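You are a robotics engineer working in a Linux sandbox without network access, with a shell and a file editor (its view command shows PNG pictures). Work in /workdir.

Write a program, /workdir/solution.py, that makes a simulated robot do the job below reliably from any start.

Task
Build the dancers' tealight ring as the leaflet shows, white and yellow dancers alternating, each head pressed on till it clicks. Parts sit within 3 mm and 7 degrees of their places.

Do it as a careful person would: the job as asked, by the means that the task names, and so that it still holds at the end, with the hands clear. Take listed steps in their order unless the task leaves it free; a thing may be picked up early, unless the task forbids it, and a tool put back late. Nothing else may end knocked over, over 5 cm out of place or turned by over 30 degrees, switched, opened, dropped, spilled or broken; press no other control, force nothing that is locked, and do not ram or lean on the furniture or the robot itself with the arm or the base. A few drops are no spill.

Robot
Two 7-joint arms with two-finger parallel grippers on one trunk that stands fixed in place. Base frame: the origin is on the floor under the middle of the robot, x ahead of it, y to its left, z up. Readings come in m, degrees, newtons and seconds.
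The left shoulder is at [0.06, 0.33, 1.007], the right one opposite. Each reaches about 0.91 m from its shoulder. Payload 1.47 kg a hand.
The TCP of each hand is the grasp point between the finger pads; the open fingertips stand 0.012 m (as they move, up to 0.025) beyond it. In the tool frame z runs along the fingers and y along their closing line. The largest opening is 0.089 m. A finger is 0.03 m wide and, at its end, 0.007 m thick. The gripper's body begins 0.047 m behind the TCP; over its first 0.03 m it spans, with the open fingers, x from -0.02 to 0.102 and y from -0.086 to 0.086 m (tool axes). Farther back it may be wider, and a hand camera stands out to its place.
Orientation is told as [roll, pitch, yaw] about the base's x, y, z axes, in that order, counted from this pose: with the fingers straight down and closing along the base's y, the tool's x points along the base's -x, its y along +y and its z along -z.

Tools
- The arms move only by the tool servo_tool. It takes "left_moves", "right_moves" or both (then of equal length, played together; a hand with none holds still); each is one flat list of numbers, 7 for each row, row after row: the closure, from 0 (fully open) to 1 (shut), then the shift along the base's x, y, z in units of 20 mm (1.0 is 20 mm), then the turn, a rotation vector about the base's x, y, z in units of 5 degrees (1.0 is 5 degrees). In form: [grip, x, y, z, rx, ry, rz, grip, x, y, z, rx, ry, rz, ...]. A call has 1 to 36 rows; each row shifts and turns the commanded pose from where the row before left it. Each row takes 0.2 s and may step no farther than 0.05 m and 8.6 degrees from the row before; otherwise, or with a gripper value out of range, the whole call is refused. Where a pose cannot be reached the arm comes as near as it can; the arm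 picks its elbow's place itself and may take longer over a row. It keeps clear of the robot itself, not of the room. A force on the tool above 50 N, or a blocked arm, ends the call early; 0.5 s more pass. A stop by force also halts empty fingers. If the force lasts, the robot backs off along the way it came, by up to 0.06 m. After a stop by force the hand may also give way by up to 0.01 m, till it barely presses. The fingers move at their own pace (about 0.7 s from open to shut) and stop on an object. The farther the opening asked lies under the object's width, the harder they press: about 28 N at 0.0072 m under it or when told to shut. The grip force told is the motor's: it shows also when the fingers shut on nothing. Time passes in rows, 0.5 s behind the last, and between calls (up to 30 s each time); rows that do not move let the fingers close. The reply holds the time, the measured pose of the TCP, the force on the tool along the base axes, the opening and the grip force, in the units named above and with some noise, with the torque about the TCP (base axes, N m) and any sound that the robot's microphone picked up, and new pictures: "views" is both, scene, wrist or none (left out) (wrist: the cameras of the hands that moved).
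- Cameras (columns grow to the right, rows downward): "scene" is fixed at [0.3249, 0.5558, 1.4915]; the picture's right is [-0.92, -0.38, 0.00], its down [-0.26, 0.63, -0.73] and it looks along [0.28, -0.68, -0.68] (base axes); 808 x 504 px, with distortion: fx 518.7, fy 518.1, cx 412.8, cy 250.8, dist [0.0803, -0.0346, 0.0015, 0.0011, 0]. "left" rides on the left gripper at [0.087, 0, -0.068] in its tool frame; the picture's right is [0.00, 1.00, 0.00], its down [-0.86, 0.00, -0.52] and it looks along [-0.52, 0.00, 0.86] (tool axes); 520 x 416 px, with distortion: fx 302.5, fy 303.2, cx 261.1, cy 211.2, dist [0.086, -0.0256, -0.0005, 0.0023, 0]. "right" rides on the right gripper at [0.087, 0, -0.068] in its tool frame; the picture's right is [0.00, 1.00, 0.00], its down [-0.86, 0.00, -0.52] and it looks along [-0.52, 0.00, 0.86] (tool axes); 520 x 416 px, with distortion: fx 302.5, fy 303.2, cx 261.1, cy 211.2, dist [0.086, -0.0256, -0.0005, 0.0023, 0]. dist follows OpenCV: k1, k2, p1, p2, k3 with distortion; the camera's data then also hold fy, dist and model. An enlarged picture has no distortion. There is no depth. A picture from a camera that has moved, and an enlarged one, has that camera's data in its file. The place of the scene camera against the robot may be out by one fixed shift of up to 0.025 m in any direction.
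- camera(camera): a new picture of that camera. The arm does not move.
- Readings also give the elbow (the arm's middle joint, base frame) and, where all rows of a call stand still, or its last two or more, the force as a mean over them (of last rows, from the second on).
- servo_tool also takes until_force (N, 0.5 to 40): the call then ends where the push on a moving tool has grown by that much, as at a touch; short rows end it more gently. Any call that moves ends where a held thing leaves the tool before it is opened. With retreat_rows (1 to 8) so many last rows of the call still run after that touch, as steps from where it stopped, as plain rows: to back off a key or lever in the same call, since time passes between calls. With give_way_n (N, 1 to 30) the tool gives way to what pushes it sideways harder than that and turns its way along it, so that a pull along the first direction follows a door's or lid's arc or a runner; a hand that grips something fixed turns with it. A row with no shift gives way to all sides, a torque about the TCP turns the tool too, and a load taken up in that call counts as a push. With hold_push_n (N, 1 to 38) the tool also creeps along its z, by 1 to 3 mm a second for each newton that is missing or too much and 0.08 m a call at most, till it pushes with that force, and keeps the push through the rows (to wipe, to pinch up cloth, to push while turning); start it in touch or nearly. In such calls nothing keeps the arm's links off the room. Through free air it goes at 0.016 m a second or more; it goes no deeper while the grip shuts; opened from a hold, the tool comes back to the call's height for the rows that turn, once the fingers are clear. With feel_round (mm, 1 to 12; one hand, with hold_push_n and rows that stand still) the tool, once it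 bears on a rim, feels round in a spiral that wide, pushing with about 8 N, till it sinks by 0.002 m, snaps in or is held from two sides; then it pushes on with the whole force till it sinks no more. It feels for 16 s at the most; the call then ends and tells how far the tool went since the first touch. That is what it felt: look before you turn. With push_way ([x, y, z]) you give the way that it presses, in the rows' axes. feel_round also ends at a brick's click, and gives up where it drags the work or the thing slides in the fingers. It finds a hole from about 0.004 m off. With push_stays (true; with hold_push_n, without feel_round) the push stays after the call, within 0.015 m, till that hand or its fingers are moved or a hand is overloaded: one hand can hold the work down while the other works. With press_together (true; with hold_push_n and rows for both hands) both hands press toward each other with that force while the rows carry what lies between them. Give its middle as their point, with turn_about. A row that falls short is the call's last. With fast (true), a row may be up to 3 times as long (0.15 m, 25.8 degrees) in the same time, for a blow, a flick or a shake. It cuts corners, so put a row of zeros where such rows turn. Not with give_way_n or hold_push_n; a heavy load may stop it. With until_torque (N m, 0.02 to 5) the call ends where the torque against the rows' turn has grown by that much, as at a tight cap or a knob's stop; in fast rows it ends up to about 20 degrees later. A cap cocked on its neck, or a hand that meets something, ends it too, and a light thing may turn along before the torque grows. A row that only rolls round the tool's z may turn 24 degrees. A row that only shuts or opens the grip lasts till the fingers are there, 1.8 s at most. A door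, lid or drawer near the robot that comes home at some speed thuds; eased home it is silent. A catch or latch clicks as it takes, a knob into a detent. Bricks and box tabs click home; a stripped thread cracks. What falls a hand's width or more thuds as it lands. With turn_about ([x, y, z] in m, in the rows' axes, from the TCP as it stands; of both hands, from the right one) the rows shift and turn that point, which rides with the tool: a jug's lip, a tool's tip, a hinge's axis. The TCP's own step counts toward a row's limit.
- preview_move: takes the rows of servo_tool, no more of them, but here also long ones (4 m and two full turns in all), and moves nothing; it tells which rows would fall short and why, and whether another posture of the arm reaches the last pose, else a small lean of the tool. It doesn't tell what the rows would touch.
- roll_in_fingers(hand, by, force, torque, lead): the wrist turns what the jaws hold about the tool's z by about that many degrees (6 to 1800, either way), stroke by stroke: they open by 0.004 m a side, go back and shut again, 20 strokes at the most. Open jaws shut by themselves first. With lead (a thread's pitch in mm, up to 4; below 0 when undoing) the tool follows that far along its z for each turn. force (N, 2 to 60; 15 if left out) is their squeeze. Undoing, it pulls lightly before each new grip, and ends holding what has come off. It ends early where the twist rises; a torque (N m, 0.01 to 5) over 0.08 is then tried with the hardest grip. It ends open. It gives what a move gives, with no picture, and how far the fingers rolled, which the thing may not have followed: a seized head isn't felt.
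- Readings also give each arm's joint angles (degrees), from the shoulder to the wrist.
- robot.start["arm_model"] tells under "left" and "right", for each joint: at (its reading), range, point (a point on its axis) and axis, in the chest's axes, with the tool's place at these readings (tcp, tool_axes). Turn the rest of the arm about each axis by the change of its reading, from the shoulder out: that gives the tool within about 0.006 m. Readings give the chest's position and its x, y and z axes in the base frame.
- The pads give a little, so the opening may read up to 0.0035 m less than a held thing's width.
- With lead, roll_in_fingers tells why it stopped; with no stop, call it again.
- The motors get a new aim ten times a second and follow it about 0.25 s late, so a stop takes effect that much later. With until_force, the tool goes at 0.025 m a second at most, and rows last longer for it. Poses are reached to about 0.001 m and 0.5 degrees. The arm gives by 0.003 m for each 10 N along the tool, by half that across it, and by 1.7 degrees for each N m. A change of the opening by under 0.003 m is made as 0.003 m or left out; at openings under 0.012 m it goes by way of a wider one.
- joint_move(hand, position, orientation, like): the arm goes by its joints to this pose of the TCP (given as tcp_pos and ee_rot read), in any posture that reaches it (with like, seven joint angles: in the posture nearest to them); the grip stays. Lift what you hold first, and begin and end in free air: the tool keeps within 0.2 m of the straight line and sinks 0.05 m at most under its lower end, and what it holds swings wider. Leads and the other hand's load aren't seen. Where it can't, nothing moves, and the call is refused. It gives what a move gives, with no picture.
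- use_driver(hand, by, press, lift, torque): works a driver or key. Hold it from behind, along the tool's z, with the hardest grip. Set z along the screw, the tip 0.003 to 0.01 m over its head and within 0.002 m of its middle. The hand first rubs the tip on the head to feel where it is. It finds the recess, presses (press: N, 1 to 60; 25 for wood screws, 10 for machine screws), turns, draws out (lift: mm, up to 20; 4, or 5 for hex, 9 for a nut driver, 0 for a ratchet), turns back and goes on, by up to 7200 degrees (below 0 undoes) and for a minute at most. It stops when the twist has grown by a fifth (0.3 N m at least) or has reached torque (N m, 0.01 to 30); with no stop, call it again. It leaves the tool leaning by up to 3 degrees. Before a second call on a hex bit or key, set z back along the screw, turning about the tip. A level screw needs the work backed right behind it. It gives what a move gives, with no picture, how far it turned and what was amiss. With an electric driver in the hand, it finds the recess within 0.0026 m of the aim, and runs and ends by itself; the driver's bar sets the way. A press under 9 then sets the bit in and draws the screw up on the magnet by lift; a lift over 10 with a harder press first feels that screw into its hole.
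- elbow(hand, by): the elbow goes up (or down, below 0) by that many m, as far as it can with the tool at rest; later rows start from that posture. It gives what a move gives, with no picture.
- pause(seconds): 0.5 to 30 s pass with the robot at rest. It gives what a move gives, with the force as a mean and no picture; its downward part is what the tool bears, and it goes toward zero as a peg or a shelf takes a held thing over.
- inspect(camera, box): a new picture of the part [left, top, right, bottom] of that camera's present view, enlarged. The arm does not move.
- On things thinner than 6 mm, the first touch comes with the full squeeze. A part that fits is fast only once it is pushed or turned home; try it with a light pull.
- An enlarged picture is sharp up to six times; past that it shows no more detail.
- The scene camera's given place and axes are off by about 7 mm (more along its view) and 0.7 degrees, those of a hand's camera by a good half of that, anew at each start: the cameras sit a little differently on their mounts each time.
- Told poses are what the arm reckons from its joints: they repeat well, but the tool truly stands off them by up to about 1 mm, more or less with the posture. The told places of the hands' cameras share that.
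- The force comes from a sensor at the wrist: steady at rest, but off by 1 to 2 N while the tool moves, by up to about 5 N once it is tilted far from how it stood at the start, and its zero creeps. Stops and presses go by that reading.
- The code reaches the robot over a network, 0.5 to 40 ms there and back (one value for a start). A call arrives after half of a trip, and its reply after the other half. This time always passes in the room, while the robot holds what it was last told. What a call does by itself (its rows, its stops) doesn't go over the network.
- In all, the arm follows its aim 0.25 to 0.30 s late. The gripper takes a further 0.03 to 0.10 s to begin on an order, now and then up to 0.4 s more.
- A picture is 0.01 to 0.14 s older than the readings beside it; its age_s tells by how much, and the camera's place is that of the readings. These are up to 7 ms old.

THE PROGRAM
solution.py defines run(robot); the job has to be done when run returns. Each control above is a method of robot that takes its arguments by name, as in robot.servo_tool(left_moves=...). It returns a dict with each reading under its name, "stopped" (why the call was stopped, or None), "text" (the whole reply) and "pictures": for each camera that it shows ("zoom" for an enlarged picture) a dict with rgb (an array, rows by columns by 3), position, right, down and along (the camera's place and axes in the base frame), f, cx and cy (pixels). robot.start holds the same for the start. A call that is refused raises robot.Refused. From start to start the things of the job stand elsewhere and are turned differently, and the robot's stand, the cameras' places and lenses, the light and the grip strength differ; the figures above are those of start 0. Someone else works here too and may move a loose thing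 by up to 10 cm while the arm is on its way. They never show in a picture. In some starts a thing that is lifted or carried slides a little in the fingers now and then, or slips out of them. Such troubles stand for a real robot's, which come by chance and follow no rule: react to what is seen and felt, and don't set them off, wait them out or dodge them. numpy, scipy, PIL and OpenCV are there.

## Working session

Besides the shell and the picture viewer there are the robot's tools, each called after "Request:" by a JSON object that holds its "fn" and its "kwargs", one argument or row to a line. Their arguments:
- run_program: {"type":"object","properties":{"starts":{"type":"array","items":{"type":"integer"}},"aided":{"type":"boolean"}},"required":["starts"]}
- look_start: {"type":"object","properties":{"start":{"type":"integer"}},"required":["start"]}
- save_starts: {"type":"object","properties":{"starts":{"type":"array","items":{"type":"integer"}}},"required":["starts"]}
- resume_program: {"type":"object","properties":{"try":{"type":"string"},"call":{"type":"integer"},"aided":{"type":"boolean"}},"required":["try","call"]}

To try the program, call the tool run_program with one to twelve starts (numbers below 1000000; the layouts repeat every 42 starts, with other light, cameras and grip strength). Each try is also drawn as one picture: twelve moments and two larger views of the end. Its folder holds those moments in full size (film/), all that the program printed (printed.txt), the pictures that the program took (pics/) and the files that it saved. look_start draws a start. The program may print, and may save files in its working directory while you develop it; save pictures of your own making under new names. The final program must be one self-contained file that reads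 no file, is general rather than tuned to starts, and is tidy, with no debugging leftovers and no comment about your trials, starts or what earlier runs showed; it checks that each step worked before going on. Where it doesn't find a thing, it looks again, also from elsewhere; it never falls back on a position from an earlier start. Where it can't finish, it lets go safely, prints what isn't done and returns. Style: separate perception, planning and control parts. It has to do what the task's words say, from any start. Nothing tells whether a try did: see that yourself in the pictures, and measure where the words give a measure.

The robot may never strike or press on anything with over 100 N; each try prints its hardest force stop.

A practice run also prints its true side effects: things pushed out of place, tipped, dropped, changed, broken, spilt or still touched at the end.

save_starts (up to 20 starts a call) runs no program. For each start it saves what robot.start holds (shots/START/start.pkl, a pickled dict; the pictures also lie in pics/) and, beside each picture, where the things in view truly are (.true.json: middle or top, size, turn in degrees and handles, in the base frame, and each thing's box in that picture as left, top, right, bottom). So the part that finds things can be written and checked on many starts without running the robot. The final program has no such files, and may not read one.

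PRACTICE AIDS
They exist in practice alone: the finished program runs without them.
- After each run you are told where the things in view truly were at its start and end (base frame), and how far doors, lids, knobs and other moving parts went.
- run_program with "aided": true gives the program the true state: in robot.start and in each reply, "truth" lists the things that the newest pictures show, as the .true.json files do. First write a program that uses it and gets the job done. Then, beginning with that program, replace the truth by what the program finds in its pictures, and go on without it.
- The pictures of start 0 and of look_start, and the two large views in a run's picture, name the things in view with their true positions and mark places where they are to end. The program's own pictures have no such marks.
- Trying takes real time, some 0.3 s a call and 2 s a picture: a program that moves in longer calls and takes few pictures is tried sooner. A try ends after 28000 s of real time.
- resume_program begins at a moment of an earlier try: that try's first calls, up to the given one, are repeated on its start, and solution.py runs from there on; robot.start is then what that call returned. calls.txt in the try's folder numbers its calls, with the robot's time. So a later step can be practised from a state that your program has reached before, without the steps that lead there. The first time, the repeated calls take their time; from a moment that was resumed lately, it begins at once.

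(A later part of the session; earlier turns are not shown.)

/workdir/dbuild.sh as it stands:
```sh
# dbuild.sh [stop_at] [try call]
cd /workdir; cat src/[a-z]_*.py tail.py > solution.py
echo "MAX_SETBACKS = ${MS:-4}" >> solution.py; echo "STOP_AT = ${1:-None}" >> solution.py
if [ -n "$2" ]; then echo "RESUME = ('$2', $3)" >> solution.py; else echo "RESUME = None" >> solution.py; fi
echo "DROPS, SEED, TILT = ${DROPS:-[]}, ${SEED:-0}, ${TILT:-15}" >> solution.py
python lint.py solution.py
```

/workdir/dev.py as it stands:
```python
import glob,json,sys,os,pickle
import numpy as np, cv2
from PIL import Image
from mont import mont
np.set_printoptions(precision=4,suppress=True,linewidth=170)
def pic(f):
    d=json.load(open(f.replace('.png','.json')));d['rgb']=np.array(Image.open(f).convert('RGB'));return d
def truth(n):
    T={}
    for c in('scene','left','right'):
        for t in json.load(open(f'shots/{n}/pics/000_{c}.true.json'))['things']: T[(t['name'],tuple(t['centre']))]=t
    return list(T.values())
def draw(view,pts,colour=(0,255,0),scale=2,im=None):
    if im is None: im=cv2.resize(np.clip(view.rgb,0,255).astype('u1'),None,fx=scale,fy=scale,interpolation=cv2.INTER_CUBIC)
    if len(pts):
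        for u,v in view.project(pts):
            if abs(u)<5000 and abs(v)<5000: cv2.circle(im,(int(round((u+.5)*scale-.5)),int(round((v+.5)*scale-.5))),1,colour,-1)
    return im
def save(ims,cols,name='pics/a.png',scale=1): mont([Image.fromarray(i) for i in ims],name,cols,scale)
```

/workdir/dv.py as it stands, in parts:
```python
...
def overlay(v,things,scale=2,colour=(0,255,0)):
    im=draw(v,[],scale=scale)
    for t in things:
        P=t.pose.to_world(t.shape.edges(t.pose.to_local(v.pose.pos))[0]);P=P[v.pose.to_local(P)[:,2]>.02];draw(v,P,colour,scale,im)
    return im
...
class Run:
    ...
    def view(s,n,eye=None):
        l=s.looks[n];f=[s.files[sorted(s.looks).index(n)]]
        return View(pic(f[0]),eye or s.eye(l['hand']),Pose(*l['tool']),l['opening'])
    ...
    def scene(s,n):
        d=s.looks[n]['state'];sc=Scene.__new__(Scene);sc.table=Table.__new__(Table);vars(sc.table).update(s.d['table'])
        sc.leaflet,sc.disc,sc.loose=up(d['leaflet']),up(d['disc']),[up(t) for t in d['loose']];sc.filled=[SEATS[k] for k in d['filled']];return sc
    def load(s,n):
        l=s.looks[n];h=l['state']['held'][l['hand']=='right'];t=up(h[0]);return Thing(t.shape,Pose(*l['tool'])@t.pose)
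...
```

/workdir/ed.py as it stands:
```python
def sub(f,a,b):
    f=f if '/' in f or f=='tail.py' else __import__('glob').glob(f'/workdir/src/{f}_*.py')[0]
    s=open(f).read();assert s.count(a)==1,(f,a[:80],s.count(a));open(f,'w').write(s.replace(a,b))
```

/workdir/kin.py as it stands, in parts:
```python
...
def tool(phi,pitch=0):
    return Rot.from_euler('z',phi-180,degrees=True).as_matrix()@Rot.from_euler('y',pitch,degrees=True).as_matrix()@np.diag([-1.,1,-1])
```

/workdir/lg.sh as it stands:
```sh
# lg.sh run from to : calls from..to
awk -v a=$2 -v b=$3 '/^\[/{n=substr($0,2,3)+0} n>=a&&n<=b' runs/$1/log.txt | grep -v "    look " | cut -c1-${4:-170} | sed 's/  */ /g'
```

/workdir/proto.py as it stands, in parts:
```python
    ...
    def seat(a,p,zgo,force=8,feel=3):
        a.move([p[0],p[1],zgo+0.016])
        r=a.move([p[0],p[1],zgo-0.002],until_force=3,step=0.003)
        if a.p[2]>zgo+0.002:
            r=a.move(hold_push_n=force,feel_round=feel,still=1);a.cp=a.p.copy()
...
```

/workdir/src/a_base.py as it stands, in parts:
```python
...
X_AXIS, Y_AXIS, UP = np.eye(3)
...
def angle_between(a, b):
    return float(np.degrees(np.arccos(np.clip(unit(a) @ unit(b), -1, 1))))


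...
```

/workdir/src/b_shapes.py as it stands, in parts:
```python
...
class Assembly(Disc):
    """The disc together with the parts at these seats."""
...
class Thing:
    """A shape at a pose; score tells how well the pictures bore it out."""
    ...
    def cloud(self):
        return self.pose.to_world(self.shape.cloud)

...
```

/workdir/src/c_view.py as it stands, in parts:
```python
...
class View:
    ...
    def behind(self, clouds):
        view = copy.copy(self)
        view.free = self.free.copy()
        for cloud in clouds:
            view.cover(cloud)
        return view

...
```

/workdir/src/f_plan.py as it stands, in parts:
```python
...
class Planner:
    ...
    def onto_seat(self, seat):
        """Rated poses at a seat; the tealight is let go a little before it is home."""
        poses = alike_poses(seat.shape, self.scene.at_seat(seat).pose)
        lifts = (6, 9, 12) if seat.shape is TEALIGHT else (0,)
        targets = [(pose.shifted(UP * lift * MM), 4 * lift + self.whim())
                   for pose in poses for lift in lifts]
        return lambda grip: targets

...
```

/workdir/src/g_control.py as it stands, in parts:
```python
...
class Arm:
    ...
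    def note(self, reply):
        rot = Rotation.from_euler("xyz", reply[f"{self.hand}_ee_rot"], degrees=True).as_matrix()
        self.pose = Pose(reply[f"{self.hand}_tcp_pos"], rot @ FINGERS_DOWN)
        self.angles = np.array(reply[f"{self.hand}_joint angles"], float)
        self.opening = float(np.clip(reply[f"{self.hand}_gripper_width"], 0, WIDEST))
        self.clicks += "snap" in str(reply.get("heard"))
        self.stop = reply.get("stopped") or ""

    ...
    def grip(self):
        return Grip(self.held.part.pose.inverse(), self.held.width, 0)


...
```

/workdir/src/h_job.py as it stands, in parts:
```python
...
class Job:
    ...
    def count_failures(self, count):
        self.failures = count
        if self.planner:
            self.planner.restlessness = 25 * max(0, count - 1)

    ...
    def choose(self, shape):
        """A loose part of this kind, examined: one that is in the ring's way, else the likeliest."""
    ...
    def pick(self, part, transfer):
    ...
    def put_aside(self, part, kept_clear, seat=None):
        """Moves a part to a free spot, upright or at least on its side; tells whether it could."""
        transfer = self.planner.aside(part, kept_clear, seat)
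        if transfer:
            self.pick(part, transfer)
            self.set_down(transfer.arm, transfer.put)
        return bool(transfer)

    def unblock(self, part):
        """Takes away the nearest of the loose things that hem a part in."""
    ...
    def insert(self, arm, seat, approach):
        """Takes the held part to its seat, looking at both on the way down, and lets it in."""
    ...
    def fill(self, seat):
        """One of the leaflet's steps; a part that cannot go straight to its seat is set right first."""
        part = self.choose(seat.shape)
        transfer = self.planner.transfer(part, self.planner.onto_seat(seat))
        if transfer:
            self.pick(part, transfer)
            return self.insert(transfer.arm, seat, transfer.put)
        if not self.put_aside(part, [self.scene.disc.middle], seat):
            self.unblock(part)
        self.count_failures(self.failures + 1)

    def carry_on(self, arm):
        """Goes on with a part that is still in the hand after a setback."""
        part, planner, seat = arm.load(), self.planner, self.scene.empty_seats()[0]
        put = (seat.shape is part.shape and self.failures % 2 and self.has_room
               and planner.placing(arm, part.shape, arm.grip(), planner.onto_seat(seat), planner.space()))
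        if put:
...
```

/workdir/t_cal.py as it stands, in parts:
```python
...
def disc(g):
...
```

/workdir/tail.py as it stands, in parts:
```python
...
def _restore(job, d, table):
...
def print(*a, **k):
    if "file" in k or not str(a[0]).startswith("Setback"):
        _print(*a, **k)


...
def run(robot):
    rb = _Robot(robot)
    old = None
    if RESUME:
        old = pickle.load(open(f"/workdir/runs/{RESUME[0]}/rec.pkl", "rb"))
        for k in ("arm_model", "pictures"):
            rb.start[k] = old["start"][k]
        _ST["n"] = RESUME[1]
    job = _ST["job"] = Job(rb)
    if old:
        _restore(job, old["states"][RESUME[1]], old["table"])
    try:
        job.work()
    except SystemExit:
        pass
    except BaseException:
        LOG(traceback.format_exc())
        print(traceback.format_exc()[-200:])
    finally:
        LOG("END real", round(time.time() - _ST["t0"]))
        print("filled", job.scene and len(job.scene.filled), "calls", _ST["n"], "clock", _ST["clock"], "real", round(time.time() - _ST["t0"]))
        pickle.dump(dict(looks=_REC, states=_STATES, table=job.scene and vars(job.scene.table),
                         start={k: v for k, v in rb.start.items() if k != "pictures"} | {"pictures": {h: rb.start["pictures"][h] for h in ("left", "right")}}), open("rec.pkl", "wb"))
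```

```bash
cd /workdir && python - <<'EOF'
from dv import *
ims=[]
for r,n in (('42',314),('42',319),('58',133),('58',137)):
    R=Run('018_start'+r);sc=R.scene(n);v=R.view(n).behind([R.load(n).cloud[::5]])
    im=overlay(v,[Thing(Assembly(sc.filled),sc.disc.pose)],scale=1);im[v.free==0]//=2;ims.append(im[...,::-1])
cv2.imwrite('pics/a.png',np.vstack([np.hstack(ims[:2]),np.hstack(ims[2:])]))
EOF
bash lg.sh 018_start58 118 160 | grep -v "    \. \| \. " | head -30;  bash lg.sh 018_start60 440 500 | grep "^ head\|list_loose\|studied" | head -30
```

```text
[118 170.7] studied tealight [ 0.8937 -0.2348 0.7638] lean 1.8 yaw 0.9 sc 0.92 | err [-0.3 -1.8 0.8] tilt 0 yaw 116.0 (0.2s)
[118 170.7] transfer right grip [12. 0. 36.] pitch 55 open 0.058 [[ 0.886 -0.243 0.777] tilt 53 cam 45 c66] [[0.59 0.013 0.801] tilt 55 cam 35 c81] (0.1s)
[121 177.2] confirmed tealight [ 0.8936 -0.2361 0.7638] lean 1.8 yaw 0.9 sc 0.00 | err [-0.4 -3.1 0.8] tilt 0 yaw 116.0 (0.0s)
[123 178.8] confirmed tealight [ 0.8934 -0.2354 0.7637] lean 1.8 yaw 0.9 sc 0.00 | err [-0.6 -2.4 0.7] tilt 0 yaw 116.0 (0.0s)
[129 186.8] in_hand tealight [ 0.8938 -0.2353 0.884 ] lean 1.7 yaw -134.1 sc 0.84 | err [-0.2 -1.3 1. ] tilt 0 yaw 116.0 change [-0. 0.3 0.4] (0.1s)
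[133 191.9] in_hand tealight [0.6018 0.0207 0.8818] lean 0.4 yaw -145.7 sc 0.91 | err [-0.2 -1.3 0.8] tilt 2 yaw 104.0 change [-0.1 -0.2 0.3] (0.1s)
[133 191.9] follow_disc TROUBLE the disc is not where it was
[133 191.9] !!!! TROUBLE the disc is not where it was @ fill/_insert2/insert/aim/follow_disc
[133 191.9] ==== STEP filled 1 real 243
[135 194.7] find_disc disc [0.6 0.0194 0.749 ] lean 0.0 yaw 34.5 sc 0.85 | err [-0. -1.6 0. ] tilt 0 yaw -56.0 ; leaflet [0.9127 0.0915 0.8699] lean 0.0 yaw 4.2 sc 
[135 194.7] ==== STEP filled 1 real 248
[137 197.3] in_hand tealight [0.5998 0.0196 0.884 ] lean 0.4 yaw -145.6 sc 0.92 | err [-0.2 -1.4 0. ] tilt 1 yaw 104.0 change [0.2 0.2 0.4] (0.1s)
[137 197.3] follow_disc TROUBLE the disc is not where it was
[137 197.3] !!!! TROUBLE the disc is not where it was @ carry_on/_insert2/insert/aim/follow_disc
[137 197.3] ==== STEP filled 1 real 254
[139 200.2] find_disc disc [0.6001 0.0192 0.749 ] lean 0.0 yaw 34.5 sc 0.84 | err [ 0.1 -1.8 0. ] tilt 0 yaw -56.0 ; leaflet [0.9127 0.0915 0.8699] lean 0.0 yaw 4.2 sc 
[139 200.2] ==== STEP filled 1 real 258
[141 204.8] in_hand tealight [ 0.5705 -0.1487 0.8831] lean 0.1 yaw -90.1 sc 0.84 | err [ 0.5 -1.7 0.1] tilt 1 yaw 159.0 change [-0.6 0.1 -0.1] (0.1s)
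[146 211.9] ==== STEP filled 1 real 274
[146 211.9] two_lookouts right (0.0s)
[152 220.9] studied tealight [ 0.5698 -0.1476 0.7623] lean 0.5 yaw -90.8 sc 0.91 | err [ 0.8 -1.6 -0.7] tilt 0 yaw 159.0 (0.2s)
[152 220.9] transfer right grip [ 0. 0. 39.] pitch 0 open 0.058 [[ 0.57 -0.148 0.779] tilt 1 cam 29 c1] [[0.6 0.019 0.798] tilt 0 cam 154 c32] (1.2s)
[155 225.1] confirmed tealight [ 0.57 -0.1477 0.7623] lean 0.5 yaw -90.8 sc 0.00 | err [ 1. -1.7 -0.7] tilt 0 yaw 159.0 (0.0s)
[157 226.8] confirmed tealight [ 0.5698 -0.1473 0.7623] lean 0.5 yaw -90.8 sc 0.00 | err [ 0.8 -1.3 -0.7] tilt 0 yaw 159.0 (0.0s)
[456 595.1] studied head [ 0.5957 -0.2131 0.7484] lean 88.0 yaw 62.7 sc 0.28 | err [249.7 -48.1 -0.6] tilt 0 yaw 173.0 (0.7s)
[461 602.7] studied head [0.575 0.2891 0.75 ] lean 5.5 yaw -2.1 sc 0.27 | err [ 64. 73.1 -84. ] tilt 0 yaw 22.0 (0.7s)
[466 610.3] studied head [ 0.5978 -0.0444 0.7503] lean 84.0 yaw -4.2 sc 0.37 | err [ 79.8 -138.4 -83.7] tilt 0 yaw -39.0 (0.7s)
[471 619.8] studied head [0.5863 0.4565 0.7479] lean 83.4 yaw -0.7 sc 0.34 | err [ 75.3 240.5 -86.1] tilt 0 yaw 22.0 (0.7s)
[475 624.2] studied head [0.4329 0.4697 0.7504] lean 93.1 yaw -0.5 sc 0.26 | err [-78.1 253.7 -83.6] tilt 0 yaw 22.0 (0.7s)
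[494 651.6] list_loose 
 head [ 0.345 -0.1645 0.7461] lean 0.1 yaw -0.0 sc 0.71
 head [ 0.3272 -0.1104 0.7468] lean 0.1 yaw 0.0 sc 0.67
 head [0.5738 0.2916 0.7504] lean 0.0 yaw 0.0 sc 0.40
 head [ 0.5962 -0.0459 0.7472] lean 0.2 yaw 0.0 sc 0.37 (0.0s)
[499 664.2] studied head [ 0.3473 -0.1628 0.7496] lean 1.4 yaw 1.8 sc 0.84 | err [1.3 2.2 0.6] tilt 0 yaw 173.0 (0.7s)
```

View /workdir/pics/a.png

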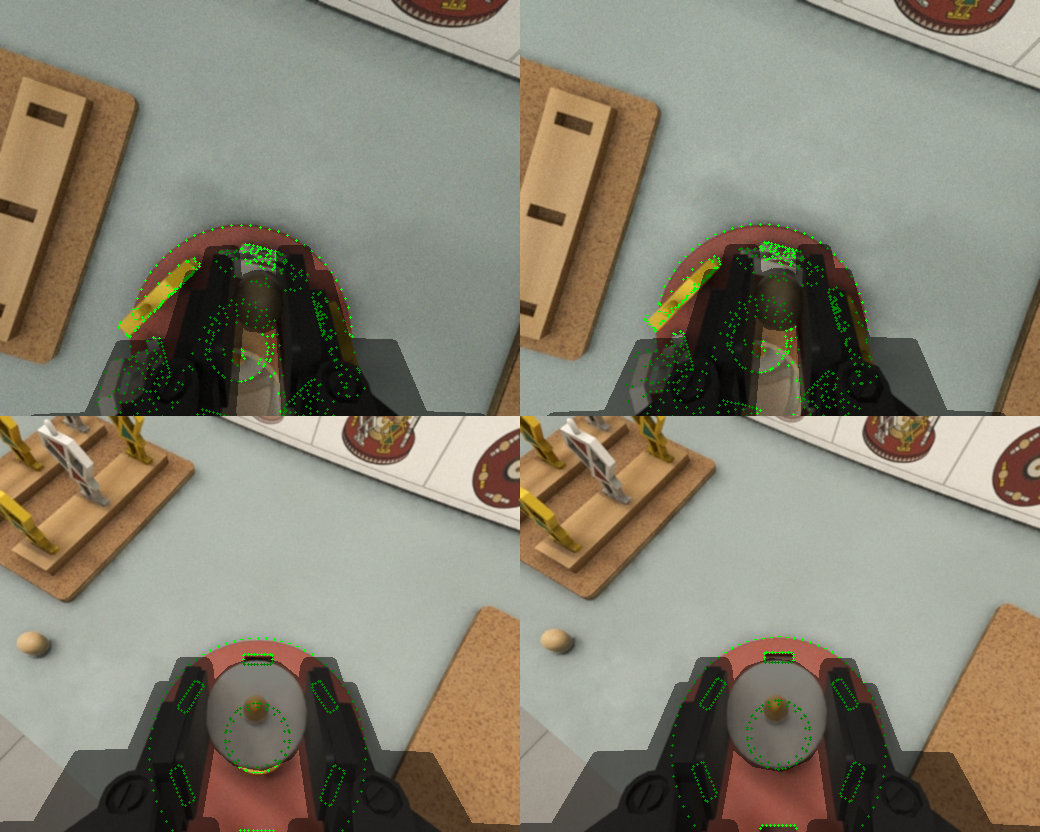

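```bash
cd /workdir && python - <<'EOF'
import glob,re,collections
st=collections.defaultdict(list)
for f in sorted(glob.glob('runs/01[78]_*/log.txt')):
    for blk in open(f).read().split('==== STEP'):
        if 'follow_disc' not in blk or 'confirmed' not in blk or 'look insert' not in blk: continue
        t=re.findall(r'\] transfer \w+ grip.*tilt (\d+) .*tilt (\d+) ',blk);s=re.findall(r'studied ([a-z ]+) \[',blk)
        if not t or not s: continue
        tr=re.findall(r'!!!! TROUBLE (.*) @',blk)
        sc=[float(x) for x in re.findall(r'follow_disc disc.* sc ([\d.]+)',blk)]
        st[(s[-1].split()[-1],int(t[-1][1]))].append((tr[0] if tr else ('feel' if 'feel_round' in blk else 'ok'),min(sc or [0])))
for k in sorted(st): print(k,dict(collections.Counter(a for a,b in st[k])),'min disc score',min(b for a,b in st[k]))
EOF
```

```text
('dancer', 0) {'ok': 93, 'feel': 4, 'the white dancer does not sit in its place': 1, 'the left hand met something': 9, 'the left arm fell short': 1} min disc score 0.61
('head', 0) {'ok': 59, 'the head does not go in': 1} min disc score 0.56
('head', 15) {'ok': 7} min disc score 0.57
('head', 30) {'the disc is not where it was': 2, 'ok': 2, 'the head does not go in': 1} min disc score 0
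('holder', 0) {'feel': 5, 'ok': 16} min disc score 0.86
('tealight', 0) {'ok': 15} min disc score 0.86
('tealight', 15) {'ok': 2} min disc score 0.85
('tealight', 30) {'ok': 2} min disc score 0.85
('tealight', 45) {'ok': 1} min disc score 0.68
('tealight', 55) {'the disc is not where it was': 1} min disc score 0
('tube', 0) {'ok': 17} min disc score 0.84
('tube', 15) {'ok': 2} min disc score 0.75
```

```bash
cd /workdir && python - <<'EOF'
from ed import sub
sub('h','''        """One of the leaflet's steps; a part that cannot go straight to its seat is set right first."""
        part = self.choose(seat.shape)
        transfer = self.planner.transfer(part, self.planner.onto_seat(seat))
        if transfer:
            self.pick(part, transfer)
            return self.insert(transfer.arm, seat, transfer.put)
        if not self.put_aside(part, [self.scene.disc.middle], seat):
            self.unblock(part)
        self.count_failures(self.failures + 1)
''','''        """One of the leaflet's steps; a part that cannot go straight to its seat is set right first.

        So is a round one that would need a slanting hand, which hides the seat from its camera.
        """
        part = self.choose(seat.shape)
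        transfer = self.planner.transfer(part, self.planner.onto_seat(seat))
        awkward = not transfer or (isinstance(part.shape, Round) and self.failures < 4
                                   and angle_between(transfer.put.tool.axis, -UP) > 20)
        if not (awkward and self.put_aside(part, [self.scene.disc.middle], seat)):
            if transfer:
                self.pick(part, transfer)
                return self.insert(transfer.arm, seat, transfer.put)
            self.unblock(part)
        self.count_failures(self.failures + 1)
''')
EOF
grep -n "STEP" runs/018_start53/log.txt | tail -12 | head -3; sed -n 353,358p runs/018_start53/calls.txt | cut -c1-100; MS=6 bash dbuild.sh 7 018_start53 355
```

```text
364:[216  317.7] ==== STEP filled 5 real 496
433:[241  356.1] ==== STEP filled 5 real 587
435:[241  356.1] ==== STEP filled 5 real 587
353 616.9 s servo_tool
354 618.1 s servo_tool
355 619.0 s servo_tool
356 620.6 s servo_tool
357 621.8 s joint_move
358 621.8 s inspect
```

Request:
{"fn": "resume_program", "kwargs": {
  "try": "018_start53",
  "call": 355,
  "aided": true
}}

```text
start 53: the program ran to its end; ended at 673 s after 43 calls; force stops 0; side effects: none; picture: runs/020_start53/film.png
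truly, at the start (base frame, m): slotted disc middle [0.585, 0.047, 0.749], turned -76.0 degrees; dancer middle [0.491, 0.334, 0.791], turned -99.0 degrees; dancer middle [0.56, 0.323, 0.791], turned -99.0 degrees; dancer middle [0.629, 0.312, 0.791], turned -99.0 degrees; dancer middle [0.615, 0.223, 0.791], turned -99.0 degrees; dancer middle [0.546, 0.234, 0.791], turned -99.0 degrees; dancer middle [0.476, 0.245, 0.791], turned -99.0 degrees; brass holder middle [0.403, 0.026, 0.752], turned 179.0 degrees; battery tealight middle [0.752, -0.299, 0.763], turned -141.0 degrees; clear tube shade middle [0.681, -0.389, 0.777], turned -56.0 degrees; bead head middle [0.413, -0.182, 0.749], turned -20.0 degrees; bead head middle [0.409, -0.302, 0.749], turned -42.0 degrees; bead head middle [0.538, -0.438, 0.749], turned -164.0 degrees; bead head middle [0.701, -0.221, 0.749], turned -159.0 degrees; bead head middle [0.52, -0.23, 0.757], turned -90.0 degrees; bead head middle [0.405, -0.126, 0.749], turned -50.0 degrees
truly, at the end (base frame, m): slotted disc middle [0.586, 0.046, 0.749], turned -77.0 degrees; dancer middle [0.56, 0.323, 0.791], turned -99.0 degrees; dancer middle [0.544, 0.091, 0.791], turned -137.0 degrees; dancer middle [0.615, 0.223, 0.791], turned -99.0 degrees; dancer middle [0.645, 0.06, 0.791], turned -77.0 degrees; dancer middle [0.592, 0.464, 0.783], turned 30.0 degrees; brass holder middle [0.586, 0.047, 0.76], turned -168.0 degrees; battery tealight middle [0.586, 0.047, 0.775], turned -113.0 degrees; clear tube shade middle [0.586, 0.047, 0.795], turned -29.0 degrees; bead head middle [0.413, -0.182, 0.749], turned -20.0 degrees; bead head middle [0.409, -0.302, 0.749], turned -42.0 degrees; bead head middle [0.538, -0.438, 0.749],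 turned -164.0 degrees; bead head middle [0.701, -0.221, 0.749], turned -159.0 degrees; bead head middle [0.52, -0.23, 0.757], turned -90.0 degrees; bead head middle [0.405, -0.126, 0.749], turned -50.0 degrees; board of dancers middle [0.553, 0.279, 0.749], turned -99.0 degrees
filled 5 calls 398 clock 672.5 real 410
```

```bash
cd /workdir && bash lg.sh 020_start53 355 400 260 | head -70
```

```text
[355 0.0] ==== STEP filled 5 real 363
[355 0.0] two_lookouts left (0.1s)
[356 620.7] . servo l 5r g0.29 d[ 0. 0. 120.6] -> [0.4534 0.5122 0.8843] F [-0.4 0.6 -0.6] w 0.0626 
[357 621.8] . joint l -> [0.4839 0.5599 0.8835] F [-0.1 -0.1 -0.9] w 0.0626 
[359 623.8] . joint l -> [0.5068 0.5079 0.8839] F [-0.4 0.7 -0.5] w 0.0626 
[360 623.8] studied white dancer [0.47 0.522 0.744] lean 90.0 yaw -60.0 sc 0.00 | err [1. 0. 0.] tilt 90 yaw 120.0 (3.0s)
[360 623.8] !!!! TROUBLE no loose white dancer is in sight @ fill/choose
[360 623.8] ==== STEP filled 5 real 370
[361 628.7] . joint l -> [0.2698 0.5001 1.1302] F [ 0.2 0.1 -0.3] w 0.0626 
[362 630.3] . joint l -> [0.4406 0.3303 1.1363] F [ 1.1 -0.5 0.6] w 0.0626 
[364 632.1] . joint l -> [0.7011 0.3309 1.1365] F [ 0.8 -0.5 0.5] w 0.0626 
[366 633.8] . joint l -> [0.2692 0.5005 1.1301] F [-0.6 0.5 -0.3] w 0.0626 
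[367 635.4] . joint r -> [ 0.441 -0.3251 1.1369] F [ 0.1 -1. 0.8] w 0.0 
[369 637.1] . joint r -> [ 0.7013 -0.3248 1.1367] F [-0.3 -1.5 0.5] w 0.0 
[371 638.6] . joint r -> [0.7011 0.0012 1.1365] F [-0.1 -0.5 1.4] w 0.0 
[373 640.4] . joint r -> [ 0.4607 -0.0001 1.1371] F [-0.1 -0.9 1.2] w 0.0 
[375 642.3] . joint r -> [ 0.4805 -0.3249 1.1302] F [-0.3 -0.5 -0.1] w 0.0 
[375 642.3] find_disc disc [0.5854 0.0468 0.749 ] lean 0.0 yaw 13.5 sc 0.71 | err [-0.6 0.8 0. ] tilt 0 yaw -77.0 ; leaflet [0.7403 0.0217 0.8699] lean 0.0 yaw 5.6 sc 0.77 (0.4s)
[375 642.3] two_lookouts left (0.1s)
[376 645.5] . joint l -> [0.5279 0.047 1.0005] F [ 0.3 -0.1 0.3] w 0.0626 
[378 648.4] . joint l -> [ 0.5687 -0.0127 0.9997] F [0.4 0.7 1. ] w 0.0626 
[379 648.4] follow_disc TROUBLE the disc is not where it was
[379 648.4] !!!! TROUBLE the disc is not where it was @ look_again/check_ring/follow_disc
[379 648.4] ==== STEP filled 5 real 390
[380 651.1] . joint l -> [0.2699 0.5004 1.1301] F [ 0.1 0.2 -0.2] w 0.0626 
[381 652.7] . joint l -> [0.4 0.3302 1.0974] F [ 0.4 -0.8 0.5] w 0.0626 
[383 654.5] . joint l -> [0.6605 0.3301 1.0974] F [ 1.2 -0.4 0.8] w 0.0626 
[385 656.3] . joint l -> [0.2687 0.5007 1.1306] F [-0.1 -0.2 -0.1] w 0.0626 
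[386 658.0] . joint r -> [ 0.4005 -0.325 1.0962] F [ 0. -1. 1.] w 0.0 
[388 660.6] . joint r -> [ 0.6596 -0.3259 1.097 ] F [-0.1 -1.1 0.7] w 0.0 
[390 662.1] . joint r -> [0.6598 0.0002 1.0967] F [ 0.4 -1.7 1.3] w 0.0 
[392 663.8] . joint r -> [ 0.4193 -0.0007 1.097 ] F [ 0.2 -0.8 0.9] w 0.0 
[394 666.6] . joint r -> [ 0.4799 -0.3245 1.13 ] F [-0.3 -0.1 0.2] w 0.0 
[394 666.6] find_disc disc [0.586 0.0468 0.749 ] lean 0.0 yaw 13.1 sc 0.69 | err [-0. 0.8 0. ] tilt 0 yaw -77.0 ; leaflet [0.7403 0.0217 0.8699] lean 0.0 yaw 5.6 sc 0.77 (0.4s)
[394 666.6] two_lookouts left (0.0s)
[395 669.9] . joint l -> [0.6099 0.1 1.0009] F [-0.1 0.1 -0.4] w 0.0626 
[397 672.5] . joint l -> [0.4986 0.046 0.9868] F [ 1. -0.1 0.5] w 0.0626 
[398 672.5] follow_disc TROUBLE the disc is not where it was
[398 672.5] !!!! TROUBLE the disc is not where it was @ look_again/check_ring/follow_disc
[398 672.5] END real 410
```

View /workdir/runs/020_start53/film.png

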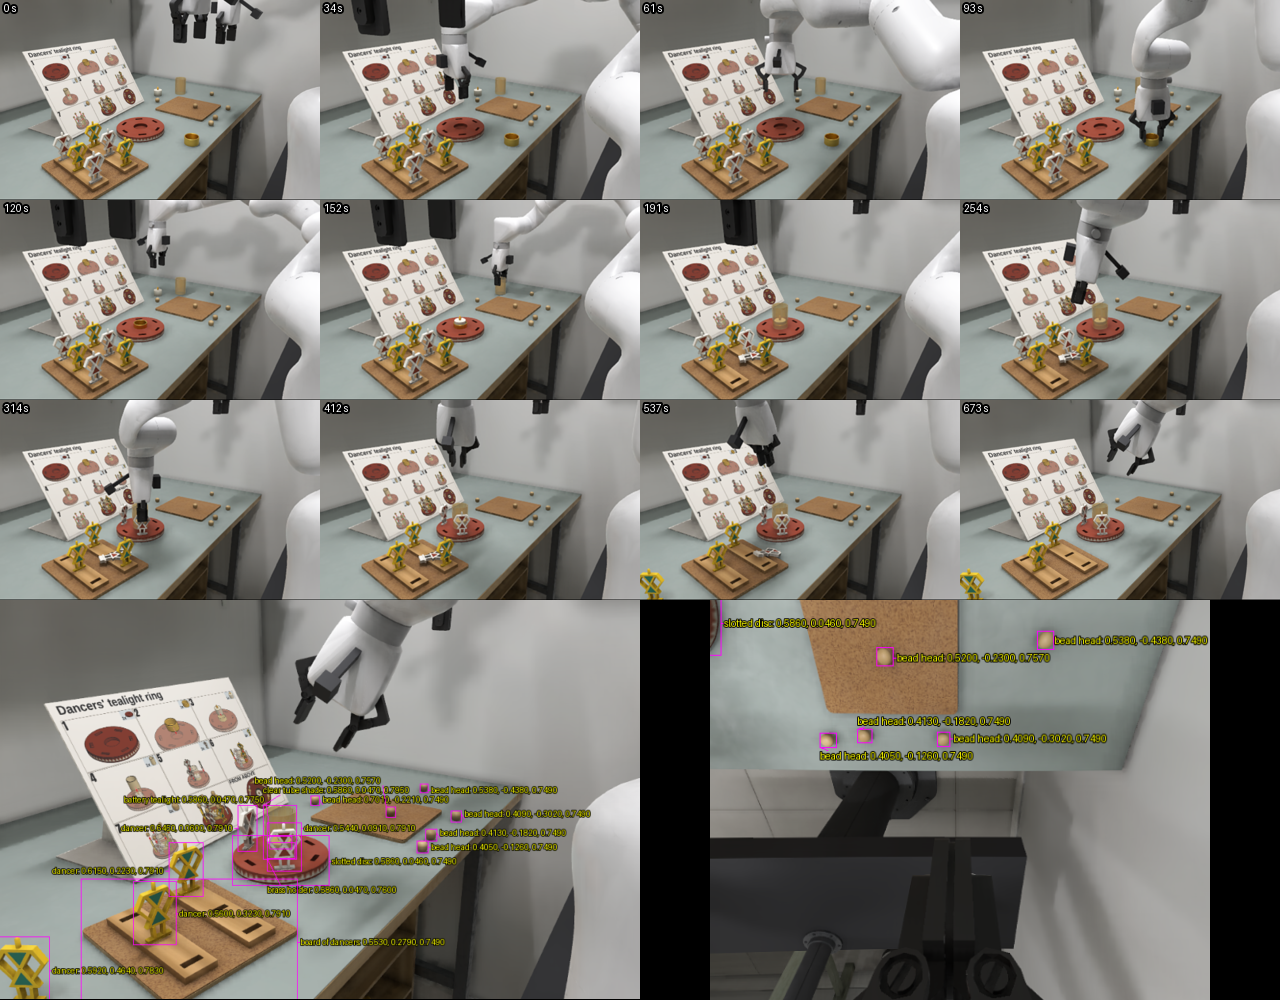

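```bash
cd /workdir && python - <<'EOF'
from ed import sub
sub('tail.py','''        _restore(job, old["states"][RESUME[1]], old["table"])
''','''        _restore(job, old["states"][RESUME[1]], old["table"])
        for a in job.arms:
            a.note(old["start"])
            a.lens = a.view(old["start"]["pictures"][a.hand])
            a.note(rb.start)
        job.setbacks = 0
''')
EOF
MS=6 bash dbuild.sh 7 018_start53 355
```

```text
(no output)
```

Request:
{"fn": "resume_program", "kwargs": {
  "try": "018_start53",
  "call": 355,
  "aided": true
}}

```text
start 53: the program ran to its end; ended at 983 s after 151 calls; force stops 0; side effects: none; picture: runs/021_start53/film.png
truly, at the start (base frame, m): slotted disc middle [0.585, 0.047, 0.749], turned -76.0 degrees; dancer middle [0.491, 0.334, 0.791], turned -99.0 degrees; dancer middle [0.56, 0.323, 0.791], turned -99.0 degrees; dancer middle [0.629, 0.312, 0.791], turned -99.0 degrees; dancer middle [0.615, 0.223, 0.791], turned -99.0 degrees; dancer middle [0.546, 0.234, 0.791], turned -99.0 degrees; dancer middle [0.476, 0.245, 0.791], turned -99.0 degrees; brass holder middle [0.403, 0.026, 0.752], turned 179.0 degrees; battery tealight middle [0.752, -0.299, 0.763], turned -141.0 degrees; clear tube shade middle [0.681, -0.389, 0.777], turned -56.0 degrees; bead head middle [0.413, -0.182, 0.749], turned -20.0 degrees; bead head middle [0.409, -0.302, 0.749], turned -42.0 degrees; bead head middle [0.538, -0.438, 0.749], turned -164.0 degrees; bead head middle [0.701, -0.221, 0.749], turned -159.0 degrees; bead head middle [0.52, -0.23, 0.757], turned -90.0 degrees; bead head middle [0.405, -0.126, 0.749], turned -50.0 degrees
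truly, at the end (base frame, m): slotted disc middle [0.586, 0.046, 0.749], turned -77.0 degrees; dancer middle [0.605, 0.01, 0.773], turned -76.0 degrees; dancer middle [0.56, 0.323, 0.791], turned -99.0 degrees; dancer middle [0.544, 0.091, 0.791], turned -137.0 degrees; dancer middle [0.615, 0.223, 0.791], turned -99.0 degrees; dancer middle [0.645, 0.06, 0.791], turned -77.0 degrees; dancer middle [0.592, 0.464, 0.783], turned 30.0 degrees; brass holder middle [0.586, 0.047, 0.76], turned -168.0 degrees; battery tealight middle [0.586, 0.047, 0.775], turned -113.0 degrees; clear tube shade middle [0.586, 0.047, 0.795], turned -30.0 degrees; bead head middle [0.413, -0.182, 0.749], turned -20.0 degrees; bead head middle [0.409, -0.302, 0.749], turned -42.0 degrees; bead head middle [0.538, -0.438, 0.749], turned -164.0 degrees; bead head middle [0.701, -0.221, 0.749], turned -159.0 degrees; bead head middle [0.52, -0.23, 0.757], turned -90.0 degrees; bead head middle [0.405, -0.126, 0.749], turned -50.0 degrees
Not done: 1 x white dancer still to be fitted.
Not done: 3 x yellow dancer still to be fitted.
Not done: 6 x head still to be fitted.
filled 5 calls 506 clock 983.1 real 468
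```

```bash
cd /workdir && bash lg.sh 021_start53 372 400 330 | head -50
```

```text
[373 646.6] . joint r -> [ 0.7013 -0.3244 1.1374] F [-0.1 -0.7 1.2] w 0.0 
[375 648.0] . joint r -> [0.701 0.0009 1.1369] F [-0.7 -0.3 0.6] w 0.0 
[377 650.0] . joint r -> [0.4607 0.0002 1.1367] F [-0.1 -1.1 0.4] w 0.0 
[379 652.0] . joint r -> [ 0.4804 -0.3254 1.1301] F [-0.2 -0.3 0.1] w 0.0 
[379 652.0] find_disc disc [0.5855 0.0464 0.749 ] lean 0.0 yaw 13.6 sc 0.66 | err [-0.5 0.4 0. ] tilt 0 yaw -77.0 ; leaflet [0.7403 0.0217 0.8699] lean 0.0 yaw 5.6 sc 0.77 (0.3s)
[379 652.0] two_lookouts left (0.0s)
[380 655.2] . joint l -> [0.6092 0.0995 1.0007] F [-0.2 0.2 -0.5] w 0.0522 
[382 657.8] . joint l -> [0.4982 0.0454 0.9874] F [ 1. -0.3 1. ] w 0.0522 
[383 657.8] follow_disc disc [0.5861 0.0461 0.749 ] lean 0.0 yaw 13.3 sc 0.75 | err [0.1 0.1 0. ] tilt 0 yaw -77.0 (0.1s)
[383 657.8] seen_at_seat white dancer [0.5448 0.0899 0.792 ] lean 0.1 yaw -136.9 sc 0.67 | err [ 0.8 -1.1 1. ] tilt 0 yaw -137.0 (0.0s)
[383 657.8] seen_at_seat white dancer [0.5443 0.0901 0.7938] lean 0.4 yaw -136.7 sc 0.65 | err [ 0.3 -0.9 2.8] tilt 0 yaw -137.0 (0.0s)
[383 657.8] holds True (0.0s)
[383 657.8] seen_at_seat white dancer [0.6453 0.0599 0.7922] lean 0.2 yaw 103.4 sc 0.67 | err [ 0.3 -0.1 1.2] tilt 0 yaw -77.0 (0.0s)
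[383 657.8] seen_at_seat white dancer [0.6454 0.06 0.7927] lean 0.3 yaw 103.5 sc 0.69 | err [0.4 0. 1.7] tilt 0 yaw -77.0 (0.0s)
[383 657.8] holds True (0.0s)
[383 657.8] seen_at_seat tube [0.5858 0.0462 0.7958] lean 0.1 yaw 12.7 sc 0.82 | err [-0.2 -0.8 0.8] tilt 0 yaw -29.0 (0.0s)
[383 657.8] seen_at_seat tube [0.586 0.0466 0.7966] lean 0.2 yaw 12.9 sc 0.81 | err [ 0. -0.4 1.6] tilt 0 yaw -29.0 (0.0s)
[383 657.8] holds True (0.0s)
[383 657.8] seen_at_seat white dancer [ 0.5681 -0.0115 0.7915] lean 0.1 yaw -17.9 sc -0.00 | err [-76.9 -71.5 0.5] tilt 0 yaw -77.0 (0.0s)
[383 657.8] seen_at_seat white dancer [ 0.5697 -0.0125 0.7905] lean 2.7 yaw -17.4 sc 0.00 | err [-75.3 -72.5 -0.5] tilt 0 yaw -77.0 (0.0s)
[383 657.8] holds False (0.0s)
[383 657.8] seen_at_seat yellow dancer [0.6038 0.103 0.7915] lean 0.0 yaw 162.1 sc -0.00 | err [-41.2 43. 0.5] tilt 0 yaw -77.0 (0.0s)
[383 657.8] seen_at_seat yellow dancer [0.603 0.1042 0.7912] lean 1.4 yaw 162.2 sc -0.00 | err [59. 13.2 0.2] tilt 0 yaw -137.0 (0.0s)
[383 657.8] holds False (0.0s)
[383 657.8] seen_at_seat yellow dancer [0.5273 0.0297 0.7915] lean 0.2 yaw -74.7 sc 0.00 | err [-16.7 -61.3 0.5] tilt 0 yaw -137.0 (0.0s)
[383 657.8] seen_at_seat yellow dancer [0.5276 0.0305 0.7894] lean 3.4 yaw -74.1 sc 0.00 | err [-16.4 -60.5 -1.6] tilt 0 yaw -137.0 (0.0s)
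[383 657.8] holds False (0.0s)
[383 657.8] seen_at_seat yellow dancer [0.6284 0.0034 0.7915] lean 0.1 yaw 44.6 sc -0.00 | err [-16.6 -56.6 0.5] tilt 0 yaw -77.0 (0.0s)
[383 657.8] seen_at_seat yellow dancer [0.629 0.0039 0.7909] lean 4.0 yaw 43.5 sc 0.00 | err [-16. -56.1 -0.1] tilt 0 yaw -77.0 (0.0s)
[383 657.8] holds False (0.0s)
[383 657.8] seen_at_seat head [0.6455 0.0595 0.8335] lean 0.0 yaw 103.4 sc -0.00 | err [-55.5 280.5 84.5] tilt 0 yaw -159.0 (0.0s)
[383 657.8] seen_at_seat head [0.6457 0.0596 0.8343] lean 0.5 yaw 103.4 sc -0.00 | err [-55.3 280.6 85.3] tilt 0 yaw -159.0 (0.0s)
[383 657.8] holds False (0.0s)
[383 657.8] seen_at_seat head [0.5445 0.0905 0.8336] lean 0.0 yaw -136.6 sc -0.00 | err [139.5 216.5 84.6] tilt 0 yaw -50.0 (0.0s)
[383 657.8] seen_at_seat head [0.5433 0.0909 0.8362] lean 0.1 yaw -136.7 sc -0.00 | err [138.3 216.9 87.2] tilt 0 yaw -50.0 (0.0s)
[383 657.8] holds False (0.0s)
[384 659.9] . joint l -> [0.4732 0.3294 1.0231] F [ 0.8 -0.1 -0.1] w 0.0522 
[386 666.8] . joint l -> [0.4547 0.2953 1.0214] F [ 0.3 -0.2 -0.1] w 0.0522 
[388 669.0] . joint l -> [0.4723 0.2235 1.023 ] F [0.2 0.1 0.2] w 0.0522 
[389 669.0] list_loose 
 head [ 0.4099 -0.2973 0.7562] lean 0.1 yaw -0.0 sc 0.79
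 head [ 0.5387 -0.4359 0.7478] lean 0.2 yaw 0.0 sc 0.78
 head [ 0.4135 -0.1815 0.7492] lean 0.1 yaw 0.0 sc 0.75
 yellow dancer [0.5933 0.4647 0.7831] lean 0.3 yaw 30.0 sc 0.54
 yellow dancer [0.5609 0.323 0.7913] lean 0.2 yaw 80.8 sc 0.53
 head [ 0.6999 -0.2193 0.7508] lean 0.2 yaw 0.0 sc 0.73
 yellow dancer [0.6158 0.2228 0.7913] lean 0.2 yaw 80.7 sc 0.53
 head [ 0.4077 -0.1229 0.7582] lean 0.2 yaw -0.0 sc 0.70
 head [ 0.5202 -0.2274 0.7556] lean 0.3 yaw -0.0 sc 0.67
 white dancer [0.4701 0.5223 0.7401] lean 91.8 yaw -60.4 sc 0.57
```

```bash
cd /workdir && grep "!!!!\|REFUSED" runs/021_start53/log.txt | cut -c1-330; bash lg.sh 021_start53 356 371 220 | head -30
```

```text
[364  632.9] !!!! TROUBLE the white dancer is not where it was @ fill/put_aside/pick/confirmed
[409  725.2] REFUSED joint_move it found no way there; nothing moved {'hand': 'left', 'position': array([0.486, 0.002, 1.043]), 'orientation': array([ -0.357, -21.108,  75.504]), 'like': array([ 45.867,  20.53 ,   0.   ,  78.179, -18.112,  92.233, -57.657])} [array([-14.,  -5.,  -3., 156.,   9., -13.,  -0.]), array([  4., -10., 
[419  743.7] !!!! TROUBLE the white dancer slipped out of the fingers @ fill/_insert2/insert/press/rows/call
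[445  783.5] !!!! TROUBLE no loose white dancer is in sight @ fill/choose
[475  891.0] !!!! TROUBLE no hand can take the white dancer @ fill/unblock
[505  972.7] !!!! TROUBLE no hand can take the white dancer @ fill/unblock
[356 620.7] . servo l 5r g0.29 d[ 0. 0. 120.6] -> [0.4535 0.5122 0.8842] F [-0.8 0.4 -0.6] w 0.0626 
[357 621.7] . joint l -> [0.4838 0.5598 0.8834] F [-0.4 -0.4 -0.9] w 0.0626 
[359 623.7] . joint l -> [0.5072 0.5081 0.8841] F [-0.4 0.9 -0.4] w 0.0626 
[360 623.7] studied white dancer [0.4694 0.5222 0.7434] lean 89.4 yaw -59.6 sc 0.70 | err [ 0.4 0.2 -0.6] tilt 90 yaw 120.0 (3.2s)
[360 623.7] transfer None (0.3s)
[360 623.7] transfer left grip [ 0. 0. 82.] pitch 0 open 0.028 [[0.47 0.522 0.822] tilt 0 cam -0 c1] [[ 0.568 -0.012 0.83 ] tilt 0 cam -17 c16] (0.0s)
[360 623.7] transfer left grip [ 0. 0. 82.] pitch 0 open 0.028 [[0.516 0.562 0.822] tilt 0 cam -0 c1] [[ 0.568 -0.012 0.83 ] tilt 0 cam -17 c16] (0.0s)
[360 623.7] transfer left grip [ 0. 0. 82.] pitch 0 open 0.028 [[0.406 0.114 0.822] tilt 0 cam -0 c1] [[ 0.568 -0.012 0.83 ] tilt 0 cam -17 c16] (0.1s)
[360 623.7] transfer left grip [ 0. 0. 82.] pitch 0 open 0.028 [[0.406 0.002 0.822] tilt 0 cam -0 c1] [[ 0.568 -0.012 0.83 ] tilt 0 cam -17 c16] (0.1s)
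[360 623.7] transfer left grip [ 0. 24. 24.] pitch -30 open 0.052 [[0.487 0.531 0.767] tilt 59 cam 27 c37] [[0.491 0.534 0.769] tilt 30 cam 30 c56] (0.1s)
[361 629.0] . servo l 2r g0.41 d[0. 0. 0.] -> [0.5071 0.5083 0.8837] F [-1. 0.9 -0.5] w 0.0522 
[362 630.5] . joint l -> [0.5376 0.4775 0.9239] F [ 0.4 -0.1 -0.4] w 0.0522 
[363 632.9] . joint l -> [0.4867 0.5324 0.8894] F [ 0.9 -0.2 1.7] w 0.0522 
[364 632.9] confirmed TROUBLE the white dancer is not where it was
[364 632.9] !!!! TROUBLE the white dancer is not where it was @ fill/put_aside/pick/confirmed
[364 632.9] ==== STEP filled 5 real 15
[365 636.8] . joint l -> [0.2697 0.4999 1.1304] F [ 0.1 0.5 -0.3] w 0.0522 
[366 638.3] . joint l -> [0.4409 0.3301 1.1363] F [ 1. -0.7 0.6] w 0.0522 
[368 640.9] . joint l -> [0.6994 0.3303 1.1374] F [ 1.4 -0.5 0.4] w 0.0522 
[370 643.4] . joint l -> [0.2705 0.4998 1.1294] F [-0.1 0.3 -0.2] w 0.0522 
[371 644.8] . joint r -> [ 0.441 -0.3247 1.1366] F [ 0.3 -1.1 0.8] w 0.0 
```

```bash
cd /workdir && bash lg.sh 021_start53 390 440 200 | grep -v "seen_at\|holds\|^ " | head -60
```

```text
[390 701.3] . joint l -> [0.4729 0.483 0.8798] F [-0.5 0.6 0.5] w 0.0522 
[392 703.1] . servo l 2r g0.41 d[ 0. 0. 20.] -> [0.4721 0.4831 0.89 ] F [-0.3 0.5 0.2] w 0.0522 
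[393 705.3] . joint l -> [0.5093 0.5219 0.8801] F [-0.7 0.4 -0.4] w 0.0522 
[394 705.3] studied white dancer [0.47 0.521 0.7445] lean 89.6 yaw -59.7 sc 0.79 | err [ 1. -1. 0.5] tilt 90 yaw 120.0 (3.0s)
[394 705.3] transfer left grip [ 0. 21. 68.] pitch -30 open 0.072 [[0.449 0.509 0.766] tilt 60 cam 30 c88] [[ 0.563 -0.033 0.816] tilt 30 cam -107 c74] (0.2s)
[395 709.6] . servo l 2r g0.19 d[0. 0. 0.] -> [0.5091 0.5219 0.88 ] F [-0.8 0.4 -0.4] w 0.0721 
[396 710.7] . joint l -> [0.4691 0.4976 0.9834] F [-0.9 0.1 -0.3] w 0.0721 
[397 713.2] . joint l -> [0.5138 0.4885 0.9068] F [ 1.3 -0.6 1.4] w 0.0721 
[398 714.9] . joint l -> [0.4492 0.5096 0.8859] F [ 1.2 -0.4 1.8] w 0.0721 
[399 714.9] confirmed white dancer [0.4698 0.5219 0.7445] lean 89.7 yaw -60.0 sc 0.00 | err [ 0.8 -0.1 0.5] tilt 90 yaw 120.0 (0.0s)
[400 716.7] . servo l 6r g0.19 d[ -0.3 0.3 -124.3] -> [0.4483 0.5095 0.7825] F [ 0.8 -0.6 1.9] w 0.0721 
[401 716.7] confirmed white dancer [0.4691 0.5217 0.7445] lean 89.7 yaw -60.0 sc 0.00 | err [ 0.1 -0.3 0.5] tilt 90 yaw 120.0 (0.0s)
[402 717.7] . servo l 2r g0.19 d[ -0.1 0.4 -16.5] -> [0.4487 0.5096 0.7752] F [ 0.2 -0.4 1.9] w 0.0721 
[403 718.8] . servo l 2r g0.19 d[ -0.9 0.2 -19. ] {'until_force': 8} -> [0.4485 0.5094 0.765 ] F [ 0.9 -0.2 1.9] w 0.0721 
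[404 720.2] . servo l 2r g1.00 d[0. 0. 0.] -> [0.4482 0.5097 0.7648] F [ 0.9 -0.5 1.8] w 0.0522 
[405 721.7] . servo l 5r g1.00 d[ 0. 0. 18.8] -> [0.4485 0.5098 0.7803] F [ 0.7 -0.3 1.3] w 0.0522 
[406 723.5] . servo l 6r g1.00 d[ 0. 0. 126.4] -> [0.4477 0.5095 0.8854] F [ 0.8 -0.4 1.4] w 0.0522 
[407 723.5] in_hand white dancer [0.4691 0.5218 0.865 ] lean 89.4 yaw -60.1 sc 0.83 | err [ 0.1 -0.2 0. ] tilt 90 yaw 120.0 change [0.5 0.3 0.5] (0.0s)
[408 725.2] . joint l -> [0.5138 0.4849 0.9047] F [ 1. -0.8 0.8] w 0.0522 
[409 725.2] REFUSED joint_move it found no way there; nothing moved {'hand': 'left', 'position': array([0.486, 0.002, 1.043]), 'orientation': array([ -0.357, -21.108, 75.504]), 'like': array([ 45.86
[410 727.3] . joint l -> [0.5991 0.1955 0.9391] F [ 0.7 -0.5 -0.1] w 0.0522 
[411 729.1] . joint l -> [0.4856 0.002 1.0436] F [-0.4 0.4 0.2] w 0.0522 
[412 730.3] . joint l -> [ 0.5624 -0.0323 0.9283] F [-0.4 0.5 -0.4] w 0.0522 
[413 730.3] in_hand white dancer [ 0.5688 -0.013 0.9035] lean 0.6 yaw 163.3 sc 0.72 | err [ 0.8 -1. -0.5] tilt 1 yaw -16.0 change [-0.5 -0.9 0.2] (0.1s)
[413 730.3] follow_disc disc [0.5855 0.0463 0.749 ] lean 0.0 yaw 13.1 sc 0.69 | err [-0.5 0.3 0. ] tilt 0 yaw -77.0 (0.1s)
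[414 732.0] . servo l 5r g1.00 d[ -1.5 0.6 -107.4] -> [ 0.5609 -0.0314 0.8424] F [-0.5 0.7 1. ] w 0.0514 
[415 732.0] in_hand white dancer [ 0.5676 -0.0112 0.8189] lean 0.6 yaw 163.5 sc 0.57 | err [ 1.6 -0.2 -0.1] tilt 3 yaw -16.0 change [-2.1 0.3 -0.5] (0.1s)
[415 732.0] follow_disc disc [0.5861 0.046 0.749 ] lean 0.0 yaw 13.4 sc 0.58 | err [0.1 0. 0. ] tilt 0 yaw -77.0 (0.1s)
[416 733.5] . servo l 2r g1.00 d[ 2.5 -2.3 -29.4] {'until_force': 8} -> [ 0.5627 -0.0332 0.8284] F [-0.4 0.6 0.5] w 0.0514 
[417 734.4] . servo l 2r g1.00 d[-1.1 1.3 -1.4] {'until_force': 8} -> [ 0.5625 -0.032 0.8271] F [-0.5 0.6 0.8] w 0.0514 
[418 736.6] . servo l 8r g1.00 d[0. 0. 0.] {'hold_push_n': 5} -> [ 0.5629 -0.0328 0.8243] F [-1.2 0.9 5.4] w 0.0514 
[419 743.7] . servo l 2r g1.00 d[0. 0. 0.] {'hold_push_n': 6, 'feel_round': 4} -> [ 0.5641 -0.0298 0.8126] F [-0.4 0.8 1. ] w 0.0 stopped in row 2 (left hand): the held thing left the tool; th
[419 743.7] !!!! TROUBLE the white dancer slipped out of the fingers @ fill/_insert2/insert/press/rows/call
[419 743.7] ==== STEP filled 5 real 145
[420 745.2] . servo l 5r g1.00 d[ 0. 0. 94.6] -> [ 0.5646 -0.0307 0.8883] F [0. 0.7 0.9] w 0.0 
[421 747.8] . joint l -> [0.2695 0.5004 1.13 ] F [-0.3 0.2 -0.3] w 0.0 
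[422 749.4] . joint l -> [0.4007 0.3296 1.0971] F [ 0.9 -0.6 0.6] w 0.0 
[424 751.4] . joint l -> [0.6608 0.3301 1.0968] F [ 0.8 -0.2 0.4] w 0.0 
[426 753.3] . joint l -> [0.2701 0.5003 1.1304] F [-0.1 0.5 -0.1] w 0.0 
[427 755.0] . joint r -> [ 0.401 -0.325 1.0968] F [-0.3 -0.9 1.3] w 0.0 
[429 757.6] . joint r -> [ 0.6602 -0.3252 1.0966] F [-0.2 -1.1 1.3] w 0.0 
[431 760.0] . joint r -> [ 0.6606 -0.002 1.0968] F [-0.3 -0.8 0.7] w 0.0 
[433 762.3] . joint r -> [ 0.4209 -0.0002 1.0976] F [-0.1 -1.2 1.5] w 0.0 
[435 764.4] . joint r -> [ 0.4802 -0.325 1.1301] F [-0.5 0.1 0.6] w 0.0 
[435 764.4] find_disc disc [0.5857 0.0465 0.749 ] lean 0.0 yaw 13.4 sc 0.61 | err [-0.3 0.5 0. ] tilt 0 yaw -77.0 ; leaflet [0.7403 0.0217 0.8699] lean 0.0 yaw 5.6 sc 0.77 (0.4s)
[435 764.4] two_lookouts left (0.0s)
[436 769.5] . joint l -> [0.4975 0.0455 0.9868] F [ 0.8 -0.4 0.6] w 0.0 
[438 772.2] . joint l -> [0.609 0.1001 1.0004] F [-0.1 0.4 -0.7] w 0.0 
[439 772.2] follow_disc disc [0.5856 0.0461 0.749 ] lean 0.0 yaw 13.3 sc 0.73 | err [-0.4 0.1 0. ] tilt 0 yaw -77.0 (0.1s)
[440 775.2] . joint l -> [0.4722 0.3294 1.0223] F [ 0.5 0. -0.4] w 0.0 
```

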